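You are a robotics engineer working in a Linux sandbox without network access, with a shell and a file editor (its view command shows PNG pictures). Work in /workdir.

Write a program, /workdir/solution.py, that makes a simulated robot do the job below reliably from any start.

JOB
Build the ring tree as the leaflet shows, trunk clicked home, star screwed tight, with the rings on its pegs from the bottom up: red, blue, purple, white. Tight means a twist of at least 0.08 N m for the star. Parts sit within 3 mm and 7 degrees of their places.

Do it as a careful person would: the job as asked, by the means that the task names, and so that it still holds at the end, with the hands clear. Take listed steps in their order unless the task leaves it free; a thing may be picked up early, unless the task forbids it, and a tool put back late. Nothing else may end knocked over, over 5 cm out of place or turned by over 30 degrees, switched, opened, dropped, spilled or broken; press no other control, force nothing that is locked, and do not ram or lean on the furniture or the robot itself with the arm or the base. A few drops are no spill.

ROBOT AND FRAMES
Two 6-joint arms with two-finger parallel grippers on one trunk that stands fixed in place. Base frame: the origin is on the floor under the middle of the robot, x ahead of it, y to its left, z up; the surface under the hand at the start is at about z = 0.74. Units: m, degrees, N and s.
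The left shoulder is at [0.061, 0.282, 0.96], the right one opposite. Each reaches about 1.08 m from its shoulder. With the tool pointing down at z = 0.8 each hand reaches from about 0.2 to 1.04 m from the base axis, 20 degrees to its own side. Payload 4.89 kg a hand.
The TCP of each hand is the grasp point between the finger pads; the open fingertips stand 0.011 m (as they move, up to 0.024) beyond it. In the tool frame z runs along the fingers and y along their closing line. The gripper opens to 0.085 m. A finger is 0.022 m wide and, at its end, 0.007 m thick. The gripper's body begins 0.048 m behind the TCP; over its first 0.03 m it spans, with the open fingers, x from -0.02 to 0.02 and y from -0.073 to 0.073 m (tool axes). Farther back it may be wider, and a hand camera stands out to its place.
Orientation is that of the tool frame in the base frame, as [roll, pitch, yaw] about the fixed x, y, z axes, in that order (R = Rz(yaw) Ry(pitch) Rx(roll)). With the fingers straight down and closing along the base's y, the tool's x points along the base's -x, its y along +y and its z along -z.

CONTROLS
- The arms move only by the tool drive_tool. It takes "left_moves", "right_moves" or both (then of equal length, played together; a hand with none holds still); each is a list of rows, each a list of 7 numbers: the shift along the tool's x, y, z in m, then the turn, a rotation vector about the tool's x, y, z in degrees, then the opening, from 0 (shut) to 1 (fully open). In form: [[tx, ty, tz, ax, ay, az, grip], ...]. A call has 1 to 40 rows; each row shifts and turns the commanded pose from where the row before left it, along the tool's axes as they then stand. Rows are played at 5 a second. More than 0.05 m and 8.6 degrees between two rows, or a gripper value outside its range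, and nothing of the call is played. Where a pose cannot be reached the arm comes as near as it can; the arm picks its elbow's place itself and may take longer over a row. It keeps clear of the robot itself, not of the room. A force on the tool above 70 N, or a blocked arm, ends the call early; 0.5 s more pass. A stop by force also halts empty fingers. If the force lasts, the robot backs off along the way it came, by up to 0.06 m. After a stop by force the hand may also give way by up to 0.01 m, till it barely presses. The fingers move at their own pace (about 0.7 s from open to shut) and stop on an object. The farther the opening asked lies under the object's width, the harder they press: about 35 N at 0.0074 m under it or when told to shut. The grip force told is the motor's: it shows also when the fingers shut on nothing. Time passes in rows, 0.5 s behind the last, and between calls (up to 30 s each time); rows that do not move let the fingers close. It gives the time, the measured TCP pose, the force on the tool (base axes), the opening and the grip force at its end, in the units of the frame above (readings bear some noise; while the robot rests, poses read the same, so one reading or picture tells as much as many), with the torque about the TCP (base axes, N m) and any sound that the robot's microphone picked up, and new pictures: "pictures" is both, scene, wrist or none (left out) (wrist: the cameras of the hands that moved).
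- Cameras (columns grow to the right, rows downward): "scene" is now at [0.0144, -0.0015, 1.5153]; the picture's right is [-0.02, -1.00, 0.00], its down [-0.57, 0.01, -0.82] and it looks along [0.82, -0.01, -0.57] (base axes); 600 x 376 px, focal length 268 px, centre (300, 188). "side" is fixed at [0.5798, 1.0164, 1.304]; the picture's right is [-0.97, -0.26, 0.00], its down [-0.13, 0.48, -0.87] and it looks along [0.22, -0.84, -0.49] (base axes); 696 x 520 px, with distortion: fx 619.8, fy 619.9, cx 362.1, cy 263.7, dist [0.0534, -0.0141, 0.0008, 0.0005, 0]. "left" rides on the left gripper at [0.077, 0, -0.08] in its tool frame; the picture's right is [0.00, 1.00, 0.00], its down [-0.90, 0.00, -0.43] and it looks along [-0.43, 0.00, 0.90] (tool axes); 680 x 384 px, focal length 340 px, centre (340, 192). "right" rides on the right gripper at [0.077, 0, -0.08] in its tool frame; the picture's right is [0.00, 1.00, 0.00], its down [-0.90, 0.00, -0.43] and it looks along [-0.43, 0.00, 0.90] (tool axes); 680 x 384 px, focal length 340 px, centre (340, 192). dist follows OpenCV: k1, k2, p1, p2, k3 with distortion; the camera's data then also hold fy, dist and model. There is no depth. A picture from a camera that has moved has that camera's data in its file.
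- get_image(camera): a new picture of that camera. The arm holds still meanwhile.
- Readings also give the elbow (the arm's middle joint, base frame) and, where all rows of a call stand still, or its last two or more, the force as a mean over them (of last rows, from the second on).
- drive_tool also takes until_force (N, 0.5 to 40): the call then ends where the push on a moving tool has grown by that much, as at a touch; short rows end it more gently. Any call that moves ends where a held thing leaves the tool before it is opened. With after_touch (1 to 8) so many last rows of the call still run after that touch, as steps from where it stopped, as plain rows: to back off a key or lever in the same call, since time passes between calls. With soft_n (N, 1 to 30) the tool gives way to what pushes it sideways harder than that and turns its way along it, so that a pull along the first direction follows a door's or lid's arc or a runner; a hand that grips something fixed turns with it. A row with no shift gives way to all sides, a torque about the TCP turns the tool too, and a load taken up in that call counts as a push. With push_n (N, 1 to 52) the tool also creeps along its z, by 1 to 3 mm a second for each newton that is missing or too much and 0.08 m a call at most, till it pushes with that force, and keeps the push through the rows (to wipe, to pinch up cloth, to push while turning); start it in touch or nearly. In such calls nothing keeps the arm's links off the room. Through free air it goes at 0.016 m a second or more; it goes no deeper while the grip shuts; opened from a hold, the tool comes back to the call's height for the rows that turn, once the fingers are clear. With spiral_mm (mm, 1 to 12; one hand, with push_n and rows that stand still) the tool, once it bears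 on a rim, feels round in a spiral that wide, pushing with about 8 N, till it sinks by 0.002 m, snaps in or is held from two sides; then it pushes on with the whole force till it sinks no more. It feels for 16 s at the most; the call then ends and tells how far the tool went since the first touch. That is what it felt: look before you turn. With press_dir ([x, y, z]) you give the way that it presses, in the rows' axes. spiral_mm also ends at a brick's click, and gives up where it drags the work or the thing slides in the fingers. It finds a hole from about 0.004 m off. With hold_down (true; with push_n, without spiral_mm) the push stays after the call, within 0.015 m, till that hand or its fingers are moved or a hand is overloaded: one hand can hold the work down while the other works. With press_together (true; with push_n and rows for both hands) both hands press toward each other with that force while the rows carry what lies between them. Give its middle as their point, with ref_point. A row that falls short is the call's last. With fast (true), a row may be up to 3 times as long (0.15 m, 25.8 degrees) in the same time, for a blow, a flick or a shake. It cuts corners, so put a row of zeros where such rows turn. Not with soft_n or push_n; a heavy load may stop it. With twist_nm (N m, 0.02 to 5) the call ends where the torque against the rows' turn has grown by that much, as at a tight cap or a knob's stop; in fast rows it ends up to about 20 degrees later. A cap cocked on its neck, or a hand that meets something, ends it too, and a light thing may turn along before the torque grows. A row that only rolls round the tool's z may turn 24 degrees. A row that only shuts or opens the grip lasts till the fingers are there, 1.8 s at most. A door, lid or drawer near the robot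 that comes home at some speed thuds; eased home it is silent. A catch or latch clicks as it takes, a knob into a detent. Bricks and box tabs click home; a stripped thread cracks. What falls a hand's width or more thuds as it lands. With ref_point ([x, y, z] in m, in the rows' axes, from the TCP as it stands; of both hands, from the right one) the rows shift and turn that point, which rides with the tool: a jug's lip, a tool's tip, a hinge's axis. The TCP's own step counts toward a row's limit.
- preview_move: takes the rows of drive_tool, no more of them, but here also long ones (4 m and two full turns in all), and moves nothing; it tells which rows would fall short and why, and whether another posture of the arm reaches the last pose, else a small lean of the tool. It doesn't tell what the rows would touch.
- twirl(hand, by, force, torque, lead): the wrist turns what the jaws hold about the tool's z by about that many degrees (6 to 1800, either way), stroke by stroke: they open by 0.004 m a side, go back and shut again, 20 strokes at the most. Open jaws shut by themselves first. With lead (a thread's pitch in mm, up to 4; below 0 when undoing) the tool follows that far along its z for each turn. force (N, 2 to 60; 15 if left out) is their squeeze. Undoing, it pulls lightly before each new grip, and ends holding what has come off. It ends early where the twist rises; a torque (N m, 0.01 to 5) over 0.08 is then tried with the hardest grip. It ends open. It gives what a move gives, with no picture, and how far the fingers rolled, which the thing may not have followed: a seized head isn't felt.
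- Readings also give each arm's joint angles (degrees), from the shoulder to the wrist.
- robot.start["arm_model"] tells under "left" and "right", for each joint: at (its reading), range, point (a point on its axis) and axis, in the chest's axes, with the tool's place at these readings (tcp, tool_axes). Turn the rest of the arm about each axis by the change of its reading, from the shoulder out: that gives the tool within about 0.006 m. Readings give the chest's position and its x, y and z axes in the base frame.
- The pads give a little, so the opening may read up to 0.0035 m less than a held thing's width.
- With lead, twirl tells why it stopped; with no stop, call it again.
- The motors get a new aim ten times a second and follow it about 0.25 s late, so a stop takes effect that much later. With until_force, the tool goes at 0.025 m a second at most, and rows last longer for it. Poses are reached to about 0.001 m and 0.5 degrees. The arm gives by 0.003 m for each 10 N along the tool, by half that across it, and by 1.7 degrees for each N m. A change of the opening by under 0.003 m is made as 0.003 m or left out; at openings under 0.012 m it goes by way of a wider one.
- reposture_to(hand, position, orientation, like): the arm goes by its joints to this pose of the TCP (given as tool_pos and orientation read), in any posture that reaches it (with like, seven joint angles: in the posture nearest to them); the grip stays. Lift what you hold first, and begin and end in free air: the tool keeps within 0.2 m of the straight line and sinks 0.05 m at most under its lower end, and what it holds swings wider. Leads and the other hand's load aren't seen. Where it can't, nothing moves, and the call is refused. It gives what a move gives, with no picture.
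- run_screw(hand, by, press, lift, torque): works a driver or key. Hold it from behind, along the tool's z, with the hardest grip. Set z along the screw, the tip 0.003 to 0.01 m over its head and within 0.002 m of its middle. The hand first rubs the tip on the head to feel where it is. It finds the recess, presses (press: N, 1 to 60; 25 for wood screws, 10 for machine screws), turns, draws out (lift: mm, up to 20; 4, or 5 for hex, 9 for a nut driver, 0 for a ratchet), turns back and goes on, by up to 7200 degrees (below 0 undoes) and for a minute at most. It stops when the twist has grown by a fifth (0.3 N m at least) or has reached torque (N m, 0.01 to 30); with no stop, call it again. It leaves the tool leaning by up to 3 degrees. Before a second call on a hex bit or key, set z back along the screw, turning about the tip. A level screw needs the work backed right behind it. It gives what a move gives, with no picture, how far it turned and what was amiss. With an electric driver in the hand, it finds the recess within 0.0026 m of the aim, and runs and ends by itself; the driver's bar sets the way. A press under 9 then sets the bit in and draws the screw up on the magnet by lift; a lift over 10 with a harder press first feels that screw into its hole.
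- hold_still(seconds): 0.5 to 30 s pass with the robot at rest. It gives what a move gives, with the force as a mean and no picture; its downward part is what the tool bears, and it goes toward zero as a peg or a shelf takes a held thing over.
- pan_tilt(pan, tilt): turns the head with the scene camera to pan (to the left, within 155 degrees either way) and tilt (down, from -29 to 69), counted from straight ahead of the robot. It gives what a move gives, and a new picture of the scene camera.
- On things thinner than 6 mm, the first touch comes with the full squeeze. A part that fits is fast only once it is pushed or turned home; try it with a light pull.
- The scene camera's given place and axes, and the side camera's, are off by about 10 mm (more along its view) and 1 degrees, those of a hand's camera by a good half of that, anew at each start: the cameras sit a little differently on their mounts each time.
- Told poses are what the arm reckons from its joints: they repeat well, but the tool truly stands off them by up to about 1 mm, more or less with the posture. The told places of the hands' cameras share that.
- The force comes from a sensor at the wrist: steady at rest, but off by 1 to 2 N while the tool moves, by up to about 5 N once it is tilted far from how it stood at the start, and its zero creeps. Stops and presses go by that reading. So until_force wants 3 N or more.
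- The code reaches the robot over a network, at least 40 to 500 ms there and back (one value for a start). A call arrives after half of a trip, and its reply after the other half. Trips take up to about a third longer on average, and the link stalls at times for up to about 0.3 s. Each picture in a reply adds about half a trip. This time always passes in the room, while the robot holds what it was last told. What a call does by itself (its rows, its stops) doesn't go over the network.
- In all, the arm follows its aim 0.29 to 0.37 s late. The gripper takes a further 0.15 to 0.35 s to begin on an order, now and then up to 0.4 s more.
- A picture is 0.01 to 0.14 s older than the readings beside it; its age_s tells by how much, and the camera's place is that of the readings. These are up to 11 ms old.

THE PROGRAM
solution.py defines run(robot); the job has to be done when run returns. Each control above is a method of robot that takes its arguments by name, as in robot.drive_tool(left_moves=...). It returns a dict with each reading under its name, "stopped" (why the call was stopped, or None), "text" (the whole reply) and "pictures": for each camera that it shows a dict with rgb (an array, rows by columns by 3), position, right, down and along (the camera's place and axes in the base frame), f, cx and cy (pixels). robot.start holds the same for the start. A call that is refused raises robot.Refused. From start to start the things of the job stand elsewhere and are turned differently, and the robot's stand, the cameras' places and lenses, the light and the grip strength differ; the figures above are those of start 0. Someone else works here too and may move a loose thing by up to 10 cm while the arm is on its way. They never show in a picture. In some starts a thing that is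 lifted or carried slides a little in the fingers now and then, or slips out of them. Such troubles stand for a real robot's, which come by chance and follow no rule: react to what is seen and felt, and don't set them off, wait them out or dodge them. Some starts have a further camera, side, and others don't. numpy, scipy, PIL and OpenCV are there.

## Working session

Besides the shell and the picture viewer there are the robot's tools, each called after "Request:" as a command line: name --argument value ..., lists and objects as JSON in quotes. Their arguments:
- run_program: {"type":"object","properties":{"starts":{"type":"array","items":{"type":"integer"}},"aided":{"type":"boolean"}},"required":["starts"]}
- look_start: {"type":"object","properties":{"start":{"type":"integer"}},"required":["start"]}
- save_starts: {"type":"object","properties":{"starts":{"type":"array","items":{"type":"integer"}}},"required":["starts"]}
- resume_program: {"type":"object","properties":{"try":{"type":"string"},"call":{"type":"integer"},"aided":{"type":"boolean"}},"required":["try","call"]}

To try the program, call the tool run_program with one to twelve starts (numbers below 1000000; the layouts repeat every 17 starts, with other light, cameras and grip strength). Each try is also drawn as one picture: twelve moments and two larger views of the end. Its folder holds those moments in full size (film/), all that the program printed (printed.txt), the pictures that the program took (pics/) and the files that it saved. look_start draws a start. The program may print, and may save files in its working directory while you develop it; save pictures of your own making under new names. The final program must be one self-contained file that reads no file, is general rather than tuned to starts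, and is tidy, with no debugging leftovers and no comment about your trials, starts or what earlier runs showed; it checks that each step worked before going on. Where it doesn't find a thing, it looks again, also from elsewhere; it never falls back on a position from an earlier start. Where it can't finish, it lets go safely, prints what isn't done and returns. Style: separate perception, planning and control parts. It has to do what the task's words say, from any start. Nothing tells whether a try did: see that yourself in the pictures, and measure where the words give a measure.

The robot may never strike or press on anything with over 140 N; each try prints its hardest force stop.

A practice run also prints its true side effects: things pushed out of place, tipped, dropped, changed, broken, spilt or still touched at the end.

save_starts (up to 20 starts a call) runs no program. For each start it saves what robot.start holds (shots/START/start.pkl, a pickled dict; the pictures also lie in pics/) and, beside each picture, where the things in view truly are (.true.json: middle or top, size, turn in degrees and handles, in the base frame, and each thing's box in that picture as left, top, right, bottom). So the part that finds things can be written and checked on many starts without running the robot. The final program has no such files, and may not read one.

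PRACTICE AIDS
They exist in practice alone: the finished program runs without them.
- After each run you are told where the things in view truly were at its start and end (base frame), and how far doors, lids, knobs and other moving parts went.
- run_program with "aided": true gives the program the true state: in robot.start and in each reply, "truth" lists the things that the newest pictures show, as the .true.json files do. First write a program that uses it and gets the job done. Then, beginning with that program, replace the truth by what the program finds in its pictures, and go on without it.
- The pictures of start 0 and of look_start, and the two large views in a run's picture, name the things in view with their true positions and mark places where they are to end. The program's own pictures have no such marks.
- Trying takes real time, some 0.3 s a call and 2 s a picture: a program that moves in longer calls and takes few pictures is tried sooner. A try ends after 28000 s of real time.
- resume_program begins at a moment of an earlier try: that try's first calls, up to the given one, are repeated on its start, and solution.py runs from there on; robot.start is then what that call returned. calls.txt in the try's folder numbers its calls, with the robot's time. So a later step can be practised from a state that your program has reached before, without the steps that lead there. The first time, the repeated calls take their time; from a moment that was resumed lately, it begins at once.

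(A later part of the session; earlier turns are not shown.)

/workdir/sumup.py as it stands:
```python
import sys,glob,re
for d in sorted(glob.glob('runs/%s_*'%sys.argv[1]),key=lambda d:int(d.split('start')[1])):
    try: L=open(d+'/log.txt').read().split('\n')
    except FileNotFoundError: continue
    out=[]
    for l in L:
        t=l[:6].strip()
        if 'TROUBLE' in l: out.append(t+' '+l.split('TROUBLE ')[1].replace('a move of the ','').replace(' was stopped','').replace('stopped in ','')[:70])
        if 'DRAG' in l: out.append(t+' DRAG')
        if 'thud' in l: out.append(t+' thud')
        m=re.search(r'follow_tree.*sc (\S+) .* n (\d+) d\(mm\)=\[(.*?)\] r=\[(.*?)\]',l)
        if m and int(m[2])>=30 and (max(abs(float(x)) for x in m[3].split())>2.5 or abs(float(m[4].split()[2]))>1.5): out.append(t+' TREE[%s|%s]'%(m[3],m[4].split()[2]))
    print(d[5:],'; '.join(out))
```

Request:
run_program --starts '[102,103,105,106,108,109,110,112,113,114,116,117]'

```text
start 102: the program ran to its end; ended at 1323 s after 531 calls; force stops 0; side effects: none; picture: runs/032_start102/film.png
truly, at the start (base frame, m): tree base middle [0.78, 0.178, 0.765], turned -85.0 degrees; wooden bead middle [0.911, 0.078, 0.753], turned -81.0 degrees; longest bough middle [0.747, 0.473, 0.757], turned 63.0 degrees; red ring middle [0.845, -0.06, 0.745], turned 49.0 degrees; red ring middle [0.834, 0.014, 0.745], turned -19.0 degrees; wooden bead middle [0.741, -0.111, 0.753], turned -74.0 degrees; long bough middle [0.94, 0.244, 0.757], turned 62.0 degrees; blue ring middle [0.649, 0.047, 0.745], turned 132.0 degrees; blue ring middle [0.923, -0.11, 0.745], turned -24.0 degrees; wooden bead middle [0.657, 0.146, 0.753], turned 13.0 degrees; medium bough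 middle [0.607, 0.441, 0.757], turned -108.0 degrees; purple ring middle [0.593, 0.113, 0.745], turned 79.0 degrees; purple ring middle [0.701, -0.312, 0.745], turned -128.0 degrees; wooden bead middle [0.751, -0.041, 0.753], turned 137.0 degrees; short bough middle [0.892, 0.45, 0.757], turned 104.0 degrees; white ring middle [0.805, -0.112, 0.745], turned -6.0 degrees
truly, at the end (base frame, m): tree base middle [0.78, 0.178, 0.765], turned -86.0 degrees; wooden bead middle [0.781, 0.178, 0.841], turned -100.0 degrees; longest bough middle [0.78, 0.178, 0.833], turned -86.0 degrees; red ring middle [0.787, 0.08, 0.833], turned 55.0 degrees; red ring middle [0.774, 0.276, 0.833], turned -77.0 degrees; wooden bead middle [0.781, 0.178, 0.917], turned -55.0 degrees; long bough middle [0.78, 0.178, 0.871], turned 4.0 degrees; blue ring middle [0.703, 0.173, 0.871], turned 135.0 degrees; blue ring middle [0.857, 0.183, 0.871], turned -107.0 degrees; wooden bead middle [0.78, 0.177, 0.803], turned 16.0 degrees; medium bough middle [0.78, 0.178, 0.909], turned 94.0 degrees; purple ring middle [0.785, 0.12, 0.909], turned 34.0 degrees; purple ring middle [0.776, 0.236, 0.909], turned -116.0 degrees; wooden bead middle [0.78, 0.177, 0.879], turned 151.0 degrees; short bough middle [0.78, 0.178, 0.947], turned -176.0 degrees; white ring middle [0.743, 0.176, 0.947], turned 14.0 degrees
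The ring tree is built, its trunk clicked home and its star tight.

start 103: the program ran to its end; ended at 1274 s after 528 calls; force stops 0; side effects: none; picture: runs/032_start103/film.png
truly, at the start (base frame, m): tree base middle [0.764, 0.247, 0.765], turned 28.0 degrees; wooden bead middle [0.631, -0.054, 0.753], turned 154.0 degrees; longest bough middle [0.919, 0.395, 0.757], turned 77.0 degrees; red ring middle [0.881, 0.032, 0.745], turned -42.0 degrees; red ring middle [0.737, -0.129, 0.745], turned 146.0 degrees; wooden bead middle [0.905, 0.23, 0.753], turned -74.0 degrees; long bough middle [0.719, 0.548, 0.757], turned -9.0 degrees; blue ring middle [0.63, -0.171, 0.745], turned 123.0 degrees; blue ring middle [0.716, 0.044, 0.745], turned 167.0 degrees; wooden bead middle [0.942, 0.004, 0.753], turned 174.0 degrees; medium bough middle [0.553, 0.351, 0.757], turned -101.0 degrees; purple ring middle [0.747, -0.005, 0.745], turned 109.0 degrees; purple ring middle [0.749, -0.061, 0.745], turned -1.0 degrees; wooden bead middle [0.632, 0.106, 0.753], turned 52.0 degrees; short bough middle [0.726, 0.433, 0.757], turned 64.0 degrees; white ring middle [0.563, 0.228, 0.745], turned -35.0 degrees
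truly, at the end (base frame, m): tree base middle [0.765, 0.247, 0.765], turned 27.0 degrees; wooden bead middle [0.765, 0.247, 0.917], turned -174.0 degrees; longest bough middle [0.765, 0.246, 0.833], turned 117.0 degrees; red ring middle [0.72, 0.333, 0.833], turned -92.0 degrees; red ring middle [0.811, 0.16, 0.833], turned 179.0 degrees; wooden bead middle [0.765, 0.246, 0.803], turned -103.0 degrees; long bough middle [0.766, 0.247, 0.871], turned 27.0 degrees; blue ring middle [0.835, 0.283, 0.871], turned 150.0 degrees; blue ring middle [0.697, 0.212, 0.871], turned 179.0 degrees; wooden bead middle [0.765, 0.247, 0.879], turned -170.0 degrees; medium bough middle [0.766, 0.246, 0.909], turned 117.0 degrees; purple ring middle [0.793, 0.195, 0.909], turned 91.0 degrees; purple ring middle [0.74, 0.297, 0.909], turned -4.0 degrees; wooden bead middle [0.765, 0.247, 0.841], turned 71.0 degrees; short bough middle [0.766, 0.246, 0.947], turned 27.0 degrees; white ring middle [0.798, 0.264, 0.947], turned -23.0 degrees
The ring tree is built, its trunk clicked home and its star tight.

start 105: the program ran to its end; ended at 1481 s after 541 calls; force stops 0; side effects: none; picture: runs/032_start105/film.png
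truly, at the start (base frame, m): tree base middle [0.848, 0.237, 0.765], turned 137.0 degrees; wooden bead middle [0.715, 0.023, 0.753], turned -99.0 degrees; longest bough middle [0.63, 0.535, 0.757], turned 35.0 degrees; red ring middle [0.94, 0.02, 0.745], turned -104.0 degrees; red ring middle [0.697, 0.141, 0.745], turned -33.0 degrees; wooden bead middle [0.649, -0.155, 0.753], turned -52.0 degrees; long bough middle [0.793, 0.456, 0.757], turned -95.0 degrees; blue ring middle [0.81, -0.008, 0.745], turned -134.0 degrees; blue ring middle [0.917, 0.093, 0.745], turned 143.0 degrees; wooden bead middle [0.52, 0.127, 0.753], turned -24.0 degrees; medium bough middle [0.636, 0.312, 0.757], turned 104.0 degrees; purple ring middle [0.76, -0.07, 0.745], turned 60.0 degrees; purple ring middle [0.816, 0.102, 0.745], turned 122.0 degrees; wooden bead middle [0.793, 0.046, 0.753], turned -139.0 degrees; short bough middle [0.906, 0.552, 0.757], turned -60.0 degrees; white ring middle [0.708, 0.188, 0.745], turned 151.0 degrees
truly, at the end (base frame, m): tree base middle [0.797, 0.276, 0.765], turned 136.0 degrees; wooden bead middle [0.798, 0.276, 0.841], turned -90.0 degrees; longest bough middle [0.797, 0.275, 0.833], turned 46.0 degrees; red ring middle [0.728, 0.205, 0.833], turned -89.0 degrees; red ring middle [0.865, 0.346, 0.833], turned -46.0 degrees; wooden bead middle [0.797, 0.276, 0.955], turned -33.0 degrees; long bough middle [0.797, 0.276, 0.871], turned -45.0 degrees; blue ring middle [0.854, 0.221, 0.871], turned -119.0 degrees; blue ring middle [0.742, 0.33, 0.871], turned 97.0 degrees; wooden bead middle [0.798, 0.276, 0.879], turned 3.0 degrees; medium bough middle [0.797, 0.276, 0.909], turned -134.0 degrees; purple ring middle [0.838, 0.318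, 0.909], turned 106.0 degrees; purple ring middle [0.758, 0.234, 0.909], turned 136.0 degrees; wooden bead middle [0.798, 0.276, 0.803], turned -136.0 degrees; short bough middle [0.797, 0.276, 0.947], turned -45.0 degrees; white ring middle [0.823, 0.25, 0.947], turned 107.0 degrees
The ring tree is built, its trunk clicked home and its star tight.

start 106: the program ran to its end; ended at 1421 s after 548 calls; force stops 0; side effects: none; picture: runs/032_start106/film.png
truly, at the start (base frame, m): tree base middle [0.723, 0.181, 0.765], turned 136.0 degrees; wooden bead middle [0.74, -0.099, 0.753], turned -78.0 degrees; longest bough middle [0.687, 0.444, 0.757], turned -87.0 degrees; red ring middle [0.749, 0.003, 0.745], turned -75.0 degrees; red ring middle [0.836, 0.011, 0.745], turned 29.0 degrees; wooden bead middle [0.66, -0.089, 0.753], turned -126.0 degrees; long bough middle [0.917, 0.48, 0.757], turned 90.0 degrees; blue ring middle [0.887, 0.03, 0.745], turned 130.0 degrees; blue ring middle [0.948, -0.081, 0.745], turned 17.0 degrees; wooden bead middle [0.909, -0.2, 0.753], turned -102.0 degrees; medium bough middle [0.565, 0.189, 0.757], turned 105.0 degrees; purple ring middle [0.585, 0.073, 0.745], turned 87.0 degrees; purple ring middle [0.671, -0.25, 0.745], turned -160.0 degrees; wooden bead middle [0.592, -0.119, 0.753], turned 82.0 degrees; short bough middle [0.784, 0.466, 0.757], turned -82.0 degrees; white ring middle [0.923, 0.143, 0.745], turned 175.0 degrees
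truly, at the end (base frame, m): tree base middle [0.722, 0.181, 0.765], turned 136.0 degrees; wooden bead middle [0.722, 0.181, 0.841], turned -70.0 degrees; longest bough middle [0.722, 0.182, 0.833], turned -134.0 degrees; red ring middle [0.792, 0.252, 0.833], turned -58.0 degrees; red ring middle [0.655, 0.112, 0.833], turned 44.0 degrees; wooden bead middle [0.723, 0.18, 0.803], turned -105.0 degrees; long bough middle [0.722, 0.181, 0.871], turned 135.0 degrees; blue ring middle [0.667, 0.236, 0.871], turned 111.0 degrees; blue ring middle [0.777, 0.125, 0.871], turned 60.0 degrees; wooden bead middle [0.722, 0.181, 0.955], turned -119.0 degrees; medium bough middle [0.723, 0.181, 0.909], turned 45.0 degrees; purple ring middle [0.682, 0.141, 0.909], turned 116.0 degrees; purple ring middle [0.765, 0.222, 0.909], turned -85.0 degrees; wooden bead middle [0.722, 0.182, 0.879], turned 101.0 degrees; short bough middle [0.723, 0.181, 0.947], turned 135.0 degrees; white ring middle [0.697, 0.207, 0.947], turned -125.0 degrees
The ring tree is built, its trunk clicked home and its star tight.

start 108: the program ran to its end; ended at 1627 s after 548 calls; force stops 0; side effects: none; picture: runs/032_start108/film.png
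truly, at the start (base frame, m): tree base middle [0.768, 0.21, 0.765], turned 78.0 degrees; wooden bead middle [0.837, 0.012, 0.753], turned -60.0 degrees; longest bough middle [0.699, 0.464, 0.757], turned -91.0 degrees; red ring middle [0.815, 0.067, 0.745], turned 5.0 degrees; red ring middle [0.93, 0.009, 0.745], turned -170.0 degrees; wooden bead middle [0.738, 0.075, 0.753], turned 31.0 degrees; long bough middle [0.868, 0.466, 0.757], turned -82.0 degrees; blue ring middle [0.716, -0.231, 0.745], turned -47.0 degrees; blue ring middle [0.838, -0.038, 0.745], turned -89.0 degrees; wooden bead middle [0.554, 0.132, 0.753], turned 81.0 degrees; medium bough middle [0.591, 0.445, 0.757], turned -139.0 degrees; purple ring middle [0.923, -0.056, 0.745], turned 128.0 degrees; purple ring middle [0.775, 0.011, 0.745], turned 2.0 degrees; wooden bead middle [0.693, -0.074, 0.753], turned -28.0 degrees; short bough middle [0.974, 0.421, 0.757], turned 124.0 degrees; white ring middle [0.673, 0.065, 0.745], turned 169.0 degrees
truly, at the end (base frame, m): tree base middle [0.768, 0.211, 0.765], turned 78.0 degrees; wooden bead middle [0.767, 0.211, 0.841], turned -57.0 degrees; longest bough middle [0.767, 0.211, 0.833], turned -102.0 degrees; red ring middle [0.79, 0.307, 0.833], turned 2.0 degrees; red ring middle [0.745, 0.115, 0.833], turned -146.0 degrees; wooden bead middle [0.768, 0.211, 0.803], turned 44.0 degrees; long bough middle [0.767, 0.211, 0.871], turned 167.0 degrees; blue ring middle [0.843, 0.195, 0.871], turned 2.0 degrees; blue ring middle [0.692, 0.229, 0.871], turned -88.0 degrees; wooden bead middle [0.768, 0.21, 0.879], turned 103.0 degrees; medium bough middle [0.768, 0.211, 0.909], turned -102.0 degrees; purple ring middle [0.78, 0.267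, 0.909], turned 70.0 degrees; purple ring middle [0.756, 0.155, 0.909], turned 35.0 degrees; wooden bead middle [0.768, 0.211, 0.917], turned -12.0 degrees; short bough middle [0.768, 0.21, 0.947], turned 167.0 degrees; white ring middle [0.804, 0.203, 0.947], turned 167.0 degrees
The ring tree is built, its trunk clicked home and its star tight.

start 109: the program ran to its end; ended at 1459 s after 554 calls; force stops 0; side effects: none; picture: runs/032_start109/film.png
truly, at the start (base frame, m): tree base middle [0.943, -0.006, 0.765], turned 94.0 degrees; wooden bead middle [0.591, 0.385, 0.753], turned -177.0 degrees; longest bough middle [0.741, 0.532, 0.757], turned -99.0 degrees; red ring middle [0.773, 0.202, 0.745], turned 151.0 degrees; red ring middle [0.814, 0.151, 0.745], turned 149.0 degrees; wooden bead middle [0.785, 0.05, 0.753], turned 126.0 degrees; long bough middle [0.902, 0.535, 0.757], turned 85.0 degrees; blue ring middle [0.832, -0.143, 0.745], turned 151.0 degrees; blue ring middle [0.915, 0.308, 0.745], turned 72.0 degrees; wooden bead middle [0.644, 0.191, 0.753], turned 49.0 degrees; medium bough middle [0.784, 0.326, 0.757], turned 32.0 degrees; purple ring middle [0.655, 0.354, 0.745], turned 122.0 degrees; purple ring middle [0.619, -0.182, 0.745], turned 17.0 degrees; wooden bead middle [0.703, 0.198, 0.753], turned -106.0 degrees; short bough middle [0.82, 0.584, 0.757], turned -76.0 degrees; white ring middle [0.971, 0.378, 0.745], turned -101.0 degrees
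truly, at the end (base frame, m): tree base middle [0.755, -0.053, 0.765], turned 93.0 degrees; wooden bead middle [0.755, -0.052, 0.955], turned 148.0 degrees; longest bough middle [0.755, -0.053, 0.833], turned 93.0 degrees; red ring middle [0.761, -0.152, 0.833], turned 124.0 degrees; red ring middle [0.749, 0.044, 0.833], turned 152.0 degrees; wooden bead middle [0.755, -0.052, 0.803], turned 168.0 degrees; long bough middle [0.755, -0.053, 0.871], turned 4.0 degrees; blue ring middle [0.677, -0.058, 0.871], turned -161.0 degrees; blue ring middle [0.833, -0.047, 0.871], turned 46.0 degrees; wooden bead middle [0.755, -0.053, 0.917], turned 26.0 degrees; medium bough middle [0.754, -0.053, 0.909], turned -87.0 degrees; purple ring middle [0.751, 0.005, 0.909], turned 66.0 degrees; purple ring middle [0.758, -0.111, 0.909], turned 65.0 degrees; wooden bead middle [0.755, -0.052, 0.879], turned -124.0 degrees; short bough middle [0.755, -0.052, 0.947], turned -176.0 degrees; white ring middle [0.717, -0.056, 0.947], turned -127.0 degrees
The ring tree is built, its trunk clicked home and its star tight.

start 110: the program ran to its end; ended at 1386 s after 531 calls; force stops 0; side effects: none; picture: runs/032_start110/film.png
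truly, at the start (base frame, m): tree base middle [0.868, 0.207, 0.765], turned -174.0 degrees; wooden bead middle [0.607, 0.32, 0.753], turned 107.0 degrees; longest bough middle [0.72, 0.486, 0.757], turned 94.0 degrees; red ring middle [0.593, 0.238, 0.745], turned 59.0 degrees; red ring middle [0.909, -0.081, 0.745], turned 125.0 degrees; wooden bead middle [0.778, 0.027, 0.753], turned 26.0 degrees; long bough middle [0.897, 0.46, 0.757], turned 100.0 degrees; blue ring middle [0.674, 0.015, 0.745], turned 70.0 degrees; blue ring middle [0.587, -0.016, 0.745], turned -112.0 degrees; wooden bead middle [0.678, -0.037, 0.753], turned -134.0 degrees; medium bough middle [0.636, 0.543, 0.757], turned -87.0 degrees; purple ring middle [0.865, 0.048, 0.745], turned 177.0 degrees; purple ring middle [0.722, 0.078, 0.745], turned 63.0 degrees; wooden bead middle [0.774, -0.085, 0.753], turned 107.0 degrees; short bough middle [0.82, 0.402, 0.757], turned 80.0 degrees; white ring middle [0.721, 0.128, 0.745], turned -150.0 degrees
truly, at the end (base frame, m): tree base middle [0.824, 0.205, 0.765], turned -175.0 degrees; wooden bead middle [0.824, 0.205, 0.879], turned 91.0 degrees; longest bough middle [0.823, 0.204, 0.833], turned -85.0 degrees; red ring middle [0.815, 0.301, 0.833], turned 48.0 degrees; red ring middle [0.832, 0.107, 0.833], turned 130.0 degrees; wooden bead middle [0.823, 0.204, 0.803], turned 36.0 degrees; long bough middle [0.824, 0.205, 0.871], turned 5.0 degrees; blue ring middle [0.747, 0.198, 0.871], turned 106.0 degrees; blue ring middle [0.903, 0.212, 0.871], turned -108.0 degrees; wooden bead middle [0.824, 0.205, 0.917], turned -124.0 degrees; medium bough middle [0.823, 0.205, 0.909], turned 95.0 degrees; purple ring middle [0.819, 0.261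, 0.909], turned 96.0 degrees; purple ring middle [0.829, 0.147, 0.909], turned 34.0 degrees; wooden bead middle [0.823, 0.205, 0.955], turned 124.0 degrees; short bough middle [0.824, 0.205, 0.947], turned -175.0 degrees; white ring middle [0.861, 0.208, 0.947], turned -141.0 degrees
The ring tree is built, its trunk clicked home and its star tight.

start 112: the program ran to its end; ended at 1798 s after 769 calls; force stops 0; side effects: none; picture: runs/032_start112/film.png
truly, at the start (base frame, m): tree base middle [0.742, 0.158, 0.765], turned -83.0 degrees; wooden bead middle [0.94, 0.108, 0.753], turned 19.0 degrees; longest bough middle [0.714, 0.447, 0.757], turned -68.0 degrees; red ring middle [0.652, -0.02, 0.745], turned -34.0 degrees; red ring middle [0.856, 0.037, 0.745], turned -50.0 degrees; wooden bead middle [0.574, -0.044, 0.753], turned 7.0 degrees; long bough middle [0.833, 0.358, 0.757], turned 92.0 degrees; blue ring middle [0.987, -0.092, 0.745], turned -81.0 degrees; blue ring middle [0.615, 0.159, 0.745], turned 177.0 degrees; wooden bead middle [0.926, -0.184, 0.753], turned -147.0 degrees; medium bough middle [0.602, 0.398, 0.757], turned 76.0 degrees; purple ring middle [0.669, 0.031, 0.745], turned 46.0 degrees; purple ring middle [0.824, -0.113, 0.745], turned -53.0 degrees; wooden bead middle [0.761, -0.129, 0.753], turned 166.0 degrees; short bough middle [0.967, 0.503, 0.757], turned 171.0 degrees; white ring middle [0.92, 0.042, 0.745], turned -126.0 degrees
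truly, at the end (base frame, m): tree base middle [0.742, 0.158, 0.765], turned -83.0 degrees; wooden bead middle [0.742, 0.159, 0.841], turned 18.0 degrees; longest bough middle [0.742, 0.159, 0.833], turned -83.0 degrees; red ring middle [0.755, 0.062, 0.833], turned -40.0 degrees; red ring middle [0.73, 0.255, 0.833], turned -44.0 degrees; wooden bead middle [0.741, 0.158, 0.879], turned 37.0 degrees; long bough middle [0.742, 0.159, 0.871], turned 7.0 degrees; blue ring middle [0.819, 0.168, 0.871], turned -13.0 degrees; blue ring middle [0.665, 0.149, 0.871], turned 171.0 degrees; wooden bead middle [0.742, 0.158, 0.955], turned -7.0 degrees; medium bough middle [0.743, 0.158, 0.909], turned -84.0 degrees; purple ring middle [0.75, 0.1, 0.909], turned 6.0 degrees; purple ring middle [0.737, 0.215, 0.909], turned -71.0 degrees; wooden bead middle [0.742, 0.158, 0.917], turned -166.0 degrees; short bough middle [0.743, 0.158, 0.947], turned -173.0 degrees; white ring middle [0.704, 0.154, 0.947], turned -113.0 degrees
The ring tree is built, its trunk clicked home and its star tight.

start 113: the program ran to its end; ended at 1455 s after 569 calls; force stops 0; side effects: none; picture: runs/032_start113/film.png
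truly, at the start (base frame, m): tree base middle [0.769, 0.014, 0.765], turned 160.0 degrees; wooden bead middle [0.623, 0.17, 0.753], turned 54.0 degrees; longest bough middle [0.807, 0.328, 0.757], turned -93.0 degrees; red ring middle [0.952, 0.136, 0.745], turned 155.0 degrees; red ring middle [0.877, -0.12, 0.745], turned 42.0 degrees; wooden bead middle [0.757, -0.215, 0.753], turned 65.0 degrees; long bough middle [0.91, 0.327, 0.757], turned 100.0 degrees; blue ring middle [0.696, -0.126, 0.745], turned 42.0 degrees; blue ring middle [0.914, -0.212, 0.745], turned -96.0 degrees; wooden bead middle [0.589, 0.068, 0.753], turned -71.0 degrees; medium bough middle [0.612, 0.314, 0.757], turned -89.0 degrees; purple ring middle [0.925, 0.038, 0.745], turned 83.0 degrees; purple ring middle [0.834, -0.297, 0.745], turned -4.0 degrees; wooden bead middle [0.643, 0.014, 0.753], turned -11.0 degrees; short bough middle [0.909, 0.187, 0.757], turned 5.0 degrees; white ring middle [0.735, 0.178, 0.745], turned -121.0 degrees
truly, at the end (base frame, m): tree base middle [0.77, 0.014, 0.765], turned 159.0 degrees; wooden bead middle [0.769, 0.015, 0.879], turned 47.0 degrees; longest bough middle [0.77, 0.014, 0.833], turned 69.0 degrees; red ring middle [0.736, -0.078, 0.833], turned 179.0 degrees; red ring middle [0.805, 0.105, 0.833], turned 51.0 degrees; wooden bead middle [0.769, 0.014, 0.917], turned 88.0 degrees; long bough middle [0.77, 0.013, 0.871], turned 159.0 degrees; blue ring middle [0.698, 0.041, 0.871], turned 51.0 degrees; blue ring middle [0.843, -0.014, 0.871], turned -80.0 degrees; wooden bead middle [0.77, 0.013, 0.841], turned -68.0 degrees; medium bough middle [0.77, 0.014, 0.909], turned -109.0 degrees; purple ring middle [0.752, -0.04, 0.909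], turned 150.0 degrees; purple ring middle [0.789, 0.069, 0.909], turned 56.0 degrees; wooden bead middle [0.77, 0.013, 0.803], turned -20.0 degrees; short bough middle [0.77, 0.013, 0.947], turned -21.0 degrees; white ring middle [0.806, 0.0, 0.947], turned -126.0 degrees
The ring tree is built, its trunk clicked home and its star tight.

start 114: the program ran to its end; ended at 1424 s after 548 calls; force stops 0; side effects: none; picture: runs/032_start114/film.png
truly, at the start (base frame, m): tree base middle [0.904, 0.14, 0.765], turned 29.0 degrees; wooden bead middle [0.581, 0.016, 0.753], turned -122.0 degrees; longest bough middle [0.752, 0.508, 0.757], turned -124.0 degrees; red ring middle [0.717, -0.09, 0.745], turned 98.0 degrees; red ring middle [0.863, 0.004, 0.745], turned -156.0 degrees; wooden bead middle [0.685, 0.188, 0.753], turned 167.0 degrees; long bough middle [0.88, 0.408, 0.757], turned 100.0 degrees; blue ring middle [0.798, -0.266, 0.745], turned 77.0 degrees; blue ring middle [0.808, -0.005, 0.745], turned -148.0 degrees; wooden bead middle [0.71, -0.149, 0.753], turned -127.0 degrees; medium bough middle [0.717, 0.318, 0.757], turned 38.0 degrees; purple ring middle [1.005, -0.11, 0.745], turned 161.0 degrees; purple ring middle [0.708, -0.246, 0.745], turned 53.0 degrees; wooden bead middle [0.569, 0.202, 0.753], turned -110.0 degrees; short bough middle [0.966, 0.423, 0.757], turned 73.0 degrees; white ring middle [0.955, -0.101, 0.745], turned 162.0 degrees
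truly, at the end (base frame, m): tree base middle [0.808, 0.156, 0.765], turned 28.0 degrees; wooden bead middle [0.808, 0.156, 0.917], turned -106.0 degrees; longest bough middle [0.808, 0.155, 0.833], turned 118.0 degrees; red ring middle [0.856, 0.069, 0.833], turned 120.0 degrees; red ring middle [0.762, 0.241, 0.833], turned -171.0 degrees; wooden bead middle [0.807, 0.155, 0.803], turned 162.0 degrees; long bough middle [0.808, 0.155, 0.871], turned -152.0 degrees; blue ring middle [0.876, 0.191, 0.871], turned 46.0 degrees; blue ring middle [0.74, 0.118, 0.871], turned -136.0 degrees; wooden bead middle [0.808, 0.156, 0.955], turned -91.0 degrees; medium bough middle [0.808, 0.156, 0.909], turned -62.0 degrees; purple ring middle [0.836, 0.103, 0.909], turned -156.0 degrees; purple ring middle [0.782, 0.207, 0.909], turned 90.0 degrees; wooden bead middle [0.807, 0.155, 0.879], turned -131.0 degrees; short bough middle [0.808, 0.156, 0.947], turned 29.0 degrees; white ring middle [0.775, 0.138, 0.947], turned 173.0 degrees
The ring tree is built, its trunk clicked home and its star tight.

start 116: the program ran to its end; ended at 5 s after 2 calls; force stops 0; side effects: none; picture: runs/032_start116/film.png
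truly, at the start (base frame, m): tree base middle [0.902, 0.104, 0.765], turned 87.0 degrees; wooden bead middle [0.608, 0.118, 0.753], turned 69.0 degrees; longest bough middle [0.766, 0.423, 0.757], turned 95.0 degrees; red ring middle [0.704, -0.231, 0.745], turned 69.0 degrees; red ring middle [0.883, -0.247, 0.745], turned 60.0 degrees; wooden bead middle [0.8, 0.257, 0.753], turned 29.0 degrees; long bough middle [0.938, 0.311, 0.757], turned -108.0 degrees; blue ring middle [0.702, 0.048, 0.745], turned 22.0 degrees; blue ring middle [0.824, -0.115, 0.745], turned -152.0 degrees; wooden bead middle [0.723, -0.154, 0.753], turned 110.0 degrees; medium bough middle [0.623, 0.271, 0.757], turned 84.0 degrees; purple ring middle [0.724, 0.1, 0.745], turned 81.0 degrees; purple ring middle [0.96, -0.087, 0.745], turned -12.0 degrees; wooden bead middle [0.658, 0.103, 0.753], turned 2.0 degrees; short bough middle [0.845, 0.358, 0.757], turned -74.0 degrees; white ring middle [0.798, 0.019, 0.745], turned 80.0 degrees
truly, at the end (base frame, m): tree base middle [0.902, 0.104, 0.765], turned 87.0 degrees; wooden bead middle [0.608, 0.118, 0.753], turned 69.0 degrees; longest bough middle [0.766, 0.423, 0.757], turned 95.0 degrees; red ring middle [0.704, -0.231, 0.745], turned 69.0 degrees; red ring middle [0.883, -0.247, 0.745], turned 60.0 degrees; wooden bead middle [0.8, 0.257, 0.753], turned 29.0 degrees; long bough middle [0.938, 0.311, 0.757], turned -108.0 degrees; blue ring middle [0.702, 0.048, 0.745], turned 22.0 degrees; blue ring middle [0.824, -0.115, 0.745], turned -152.0 degrees; wooden bead middle [0.723, -0.154, 0.753], turned 110.0 degrees; medium bough middle [0.623, 0.271, 0.757], turned 84.0 degrees; purple ring middle [0.724, 0.1, 0.745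], turned 81.0 degrees; purple ring middle [0.96, -0.087, 0.745], turned -12.0 degrees; wooden bead middle [0.658, 0.103, 0.753], turned 2.0 degrees; short bough middle [0.845, 0.358, 0.757], turned -74.0 degrees; white ring middle [0.798, 0.019, 0.745], turned 80.0 degrees
Stopped because no free way for the right hand. Not done: trunk on the base; bead on the trunk; longest bough on the trunk; red ring on the longest bough; red ring on the longest bough; bead on the trunk; long bough on the trunk; blue ring on the long bough; blue ring on the long bough; bead on the trunk; medium bough on the trunk; purple ring on the medium bough; purple ring on the medium bough; bead on the trunk; short bough on the trunk; white ring on the short bough; white ring on the short bough; bead on the trunk; top bough on the trunk; star on the trunk

start 117: the program ran to its end; ended at 1577 s after 654 calls; force stops 0; side effects: none; picture: runs/032_start117/film.png
truly, at the start (base frame, m): tree base middle [0.84, 0.214, 0.765], turned 168.0 degrees; wooden bead middle [0.818, 0.358, 0.753], turned 23.0 degrees; longest bough middle [0.787, 0.576, 0.757], turned -112.0 degrees; red ring middle [0.993, 0.261, 0.745], turned -171.0 degrees; red ring middle [0.861, 0.079, 0.745], turned 133.0 degrees; wooden bead middle [0.629, 0.111, 0.753], turned 49.0 degrees; long bough middle [1.031, 0.57, 0.757], turned -45.0 degrees; blue ring middle [0.797, -0.258, 0.745], turned -146.0 degrees; blue ring middle [0.698, 0.12, 0.745], turned 146.0 degrees; wooden bead middle [0.796, 0.063, 0.753], turned 152.0 degrees; medium bough middle [0.607, 0.397, 0.757], turned 71.0 degrees; purple ring middle [0.624, 0.058, 0.745], turned 6.0 degrees; purple ring middle [0.901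, -0.069, 0.745], turned 154.0 degrees; wooden bead middle [0.965, 0.003, 0.753], turned -127.0 degrees; short bough middle [0.953, 0.353, 0.757], turned -173.0 degrees; white ring middle [0.662, 0.287, 0.745], turned -6.0 degrees
truly, at the end (base frame, m): tree base middle [0.839, 0.216, 0.765], turned 165.0 degrees; wooden bead middle [0.839, 0.217, 0.803], turned 0.0 degrees; longest bough middle [0.838, 0.216, 0.833], turned 75.0 degrees; red ring middle [0.814, 0.121, 0.833], turned -144.0 degrees; red ring middle [0.864, 0.311, 0.833], turned 44.0 degrees; wooden bead middle [0.839, 0.216, 0.879], turned 30.0 degrees; long bough middle [0.839, 0.215, 0.871], turned -15.0 degrees; blue ring middle [0.915, 0.195, 0.871], turned -84.0 degrees; blue ring middle [0.764, 0.235, 0.871], turned 146.0 degrees; wooden bead middle [0.838, 0.216, 0.841], turned 152.0 degrees; medium bough middle [0.839, 0.216, 0.909], turned -105.0 degrees; purple ring middle [0.824, 0.161, 0.909], turned 66.0 degrees; purple ring middle [0.854, 0.272, 0.909], turned 124.0 degrees; wooden bead middle [0.838, 0.216, 0.917], turned -105.0 degrees; short bough middle [0.839, 0.216, 0.947], turned 165.0 degrees; white ring middle [0.876, 0.206, 0.947], turned -14.0 degrees
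The ring tree is built, its trunk clicked home and its star tight.
```

```bash
cd /workdir && cat runs/032_start116/log.txt | cut -c1-200; cat runs/032_start116/calls.txt | cut -c1-300; ls runs/032_start116; python3 sumup.py 032
```

```text
   0.0 TROUBLE no free way for the right hand
   5.2 TROUBLE no free way for the right hand
   5.2 END cpu 0 calls 2
1 2.3 s drive_tool
2 5.2 s drive_tool
calls.txt
film
film.png
fits.pkl
log.txt
pics
printed.txt
solution.py
032_start102 
032_start103 
032_start105 122.7 the tree isn't where it was; 174.2 TREE[-49.8  38.4  -0.6|-1.]
032_start106 
032_start108 679.6 the bead isn't between the fingers
032_start109 
032_start110 
032_start112 124.2 right hand: row 7 (right hand): the held thing left the tool; the comm; 205.9 TREE[ 0.7 -1.6 -3.8|0.3]; 326.4 TREE[-2.6 -1.5 -0.1|0.]; 402.8 TREE[0.6 3.2 2.9|-0.2]; 920.4 thud; 920.4 left hand: row 6 (left hand): the held thing left the tool; the comman; 1121.7 thud; 1121.7 right hand: row 14 (right hand): the held thing left the tool; the com; 1203.6 right hand: row 7 (right hand): the held thing left the tool; the comm
032_start113 641.5 the medium bough isn't between the fingers
032_start114 
032_start116 0.0 no free way for the right hand; 5.2 no free way for the right hand
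032_start117 103.5 left hand: row 6 (left hand): the held thing left the tool; the comman; 626.4 thud; 626.4 left hand: row 10 (left hand): the held thing left the tool; the comma; 945.7 the short bough isn't where it was; 1003.1 left hand: row 6 (left hand): the held thing left the tool; the comman; 1564.9 TREE[-1.6  1.8  0.1|-3.4]
```

Request:
save_starts --starts '[116]'

```text
shots/116: start.pkl, pics/000_scene.true.json, pics/000_right.true.json, pics/000_left.true.json, pics/000_side.true.json
```

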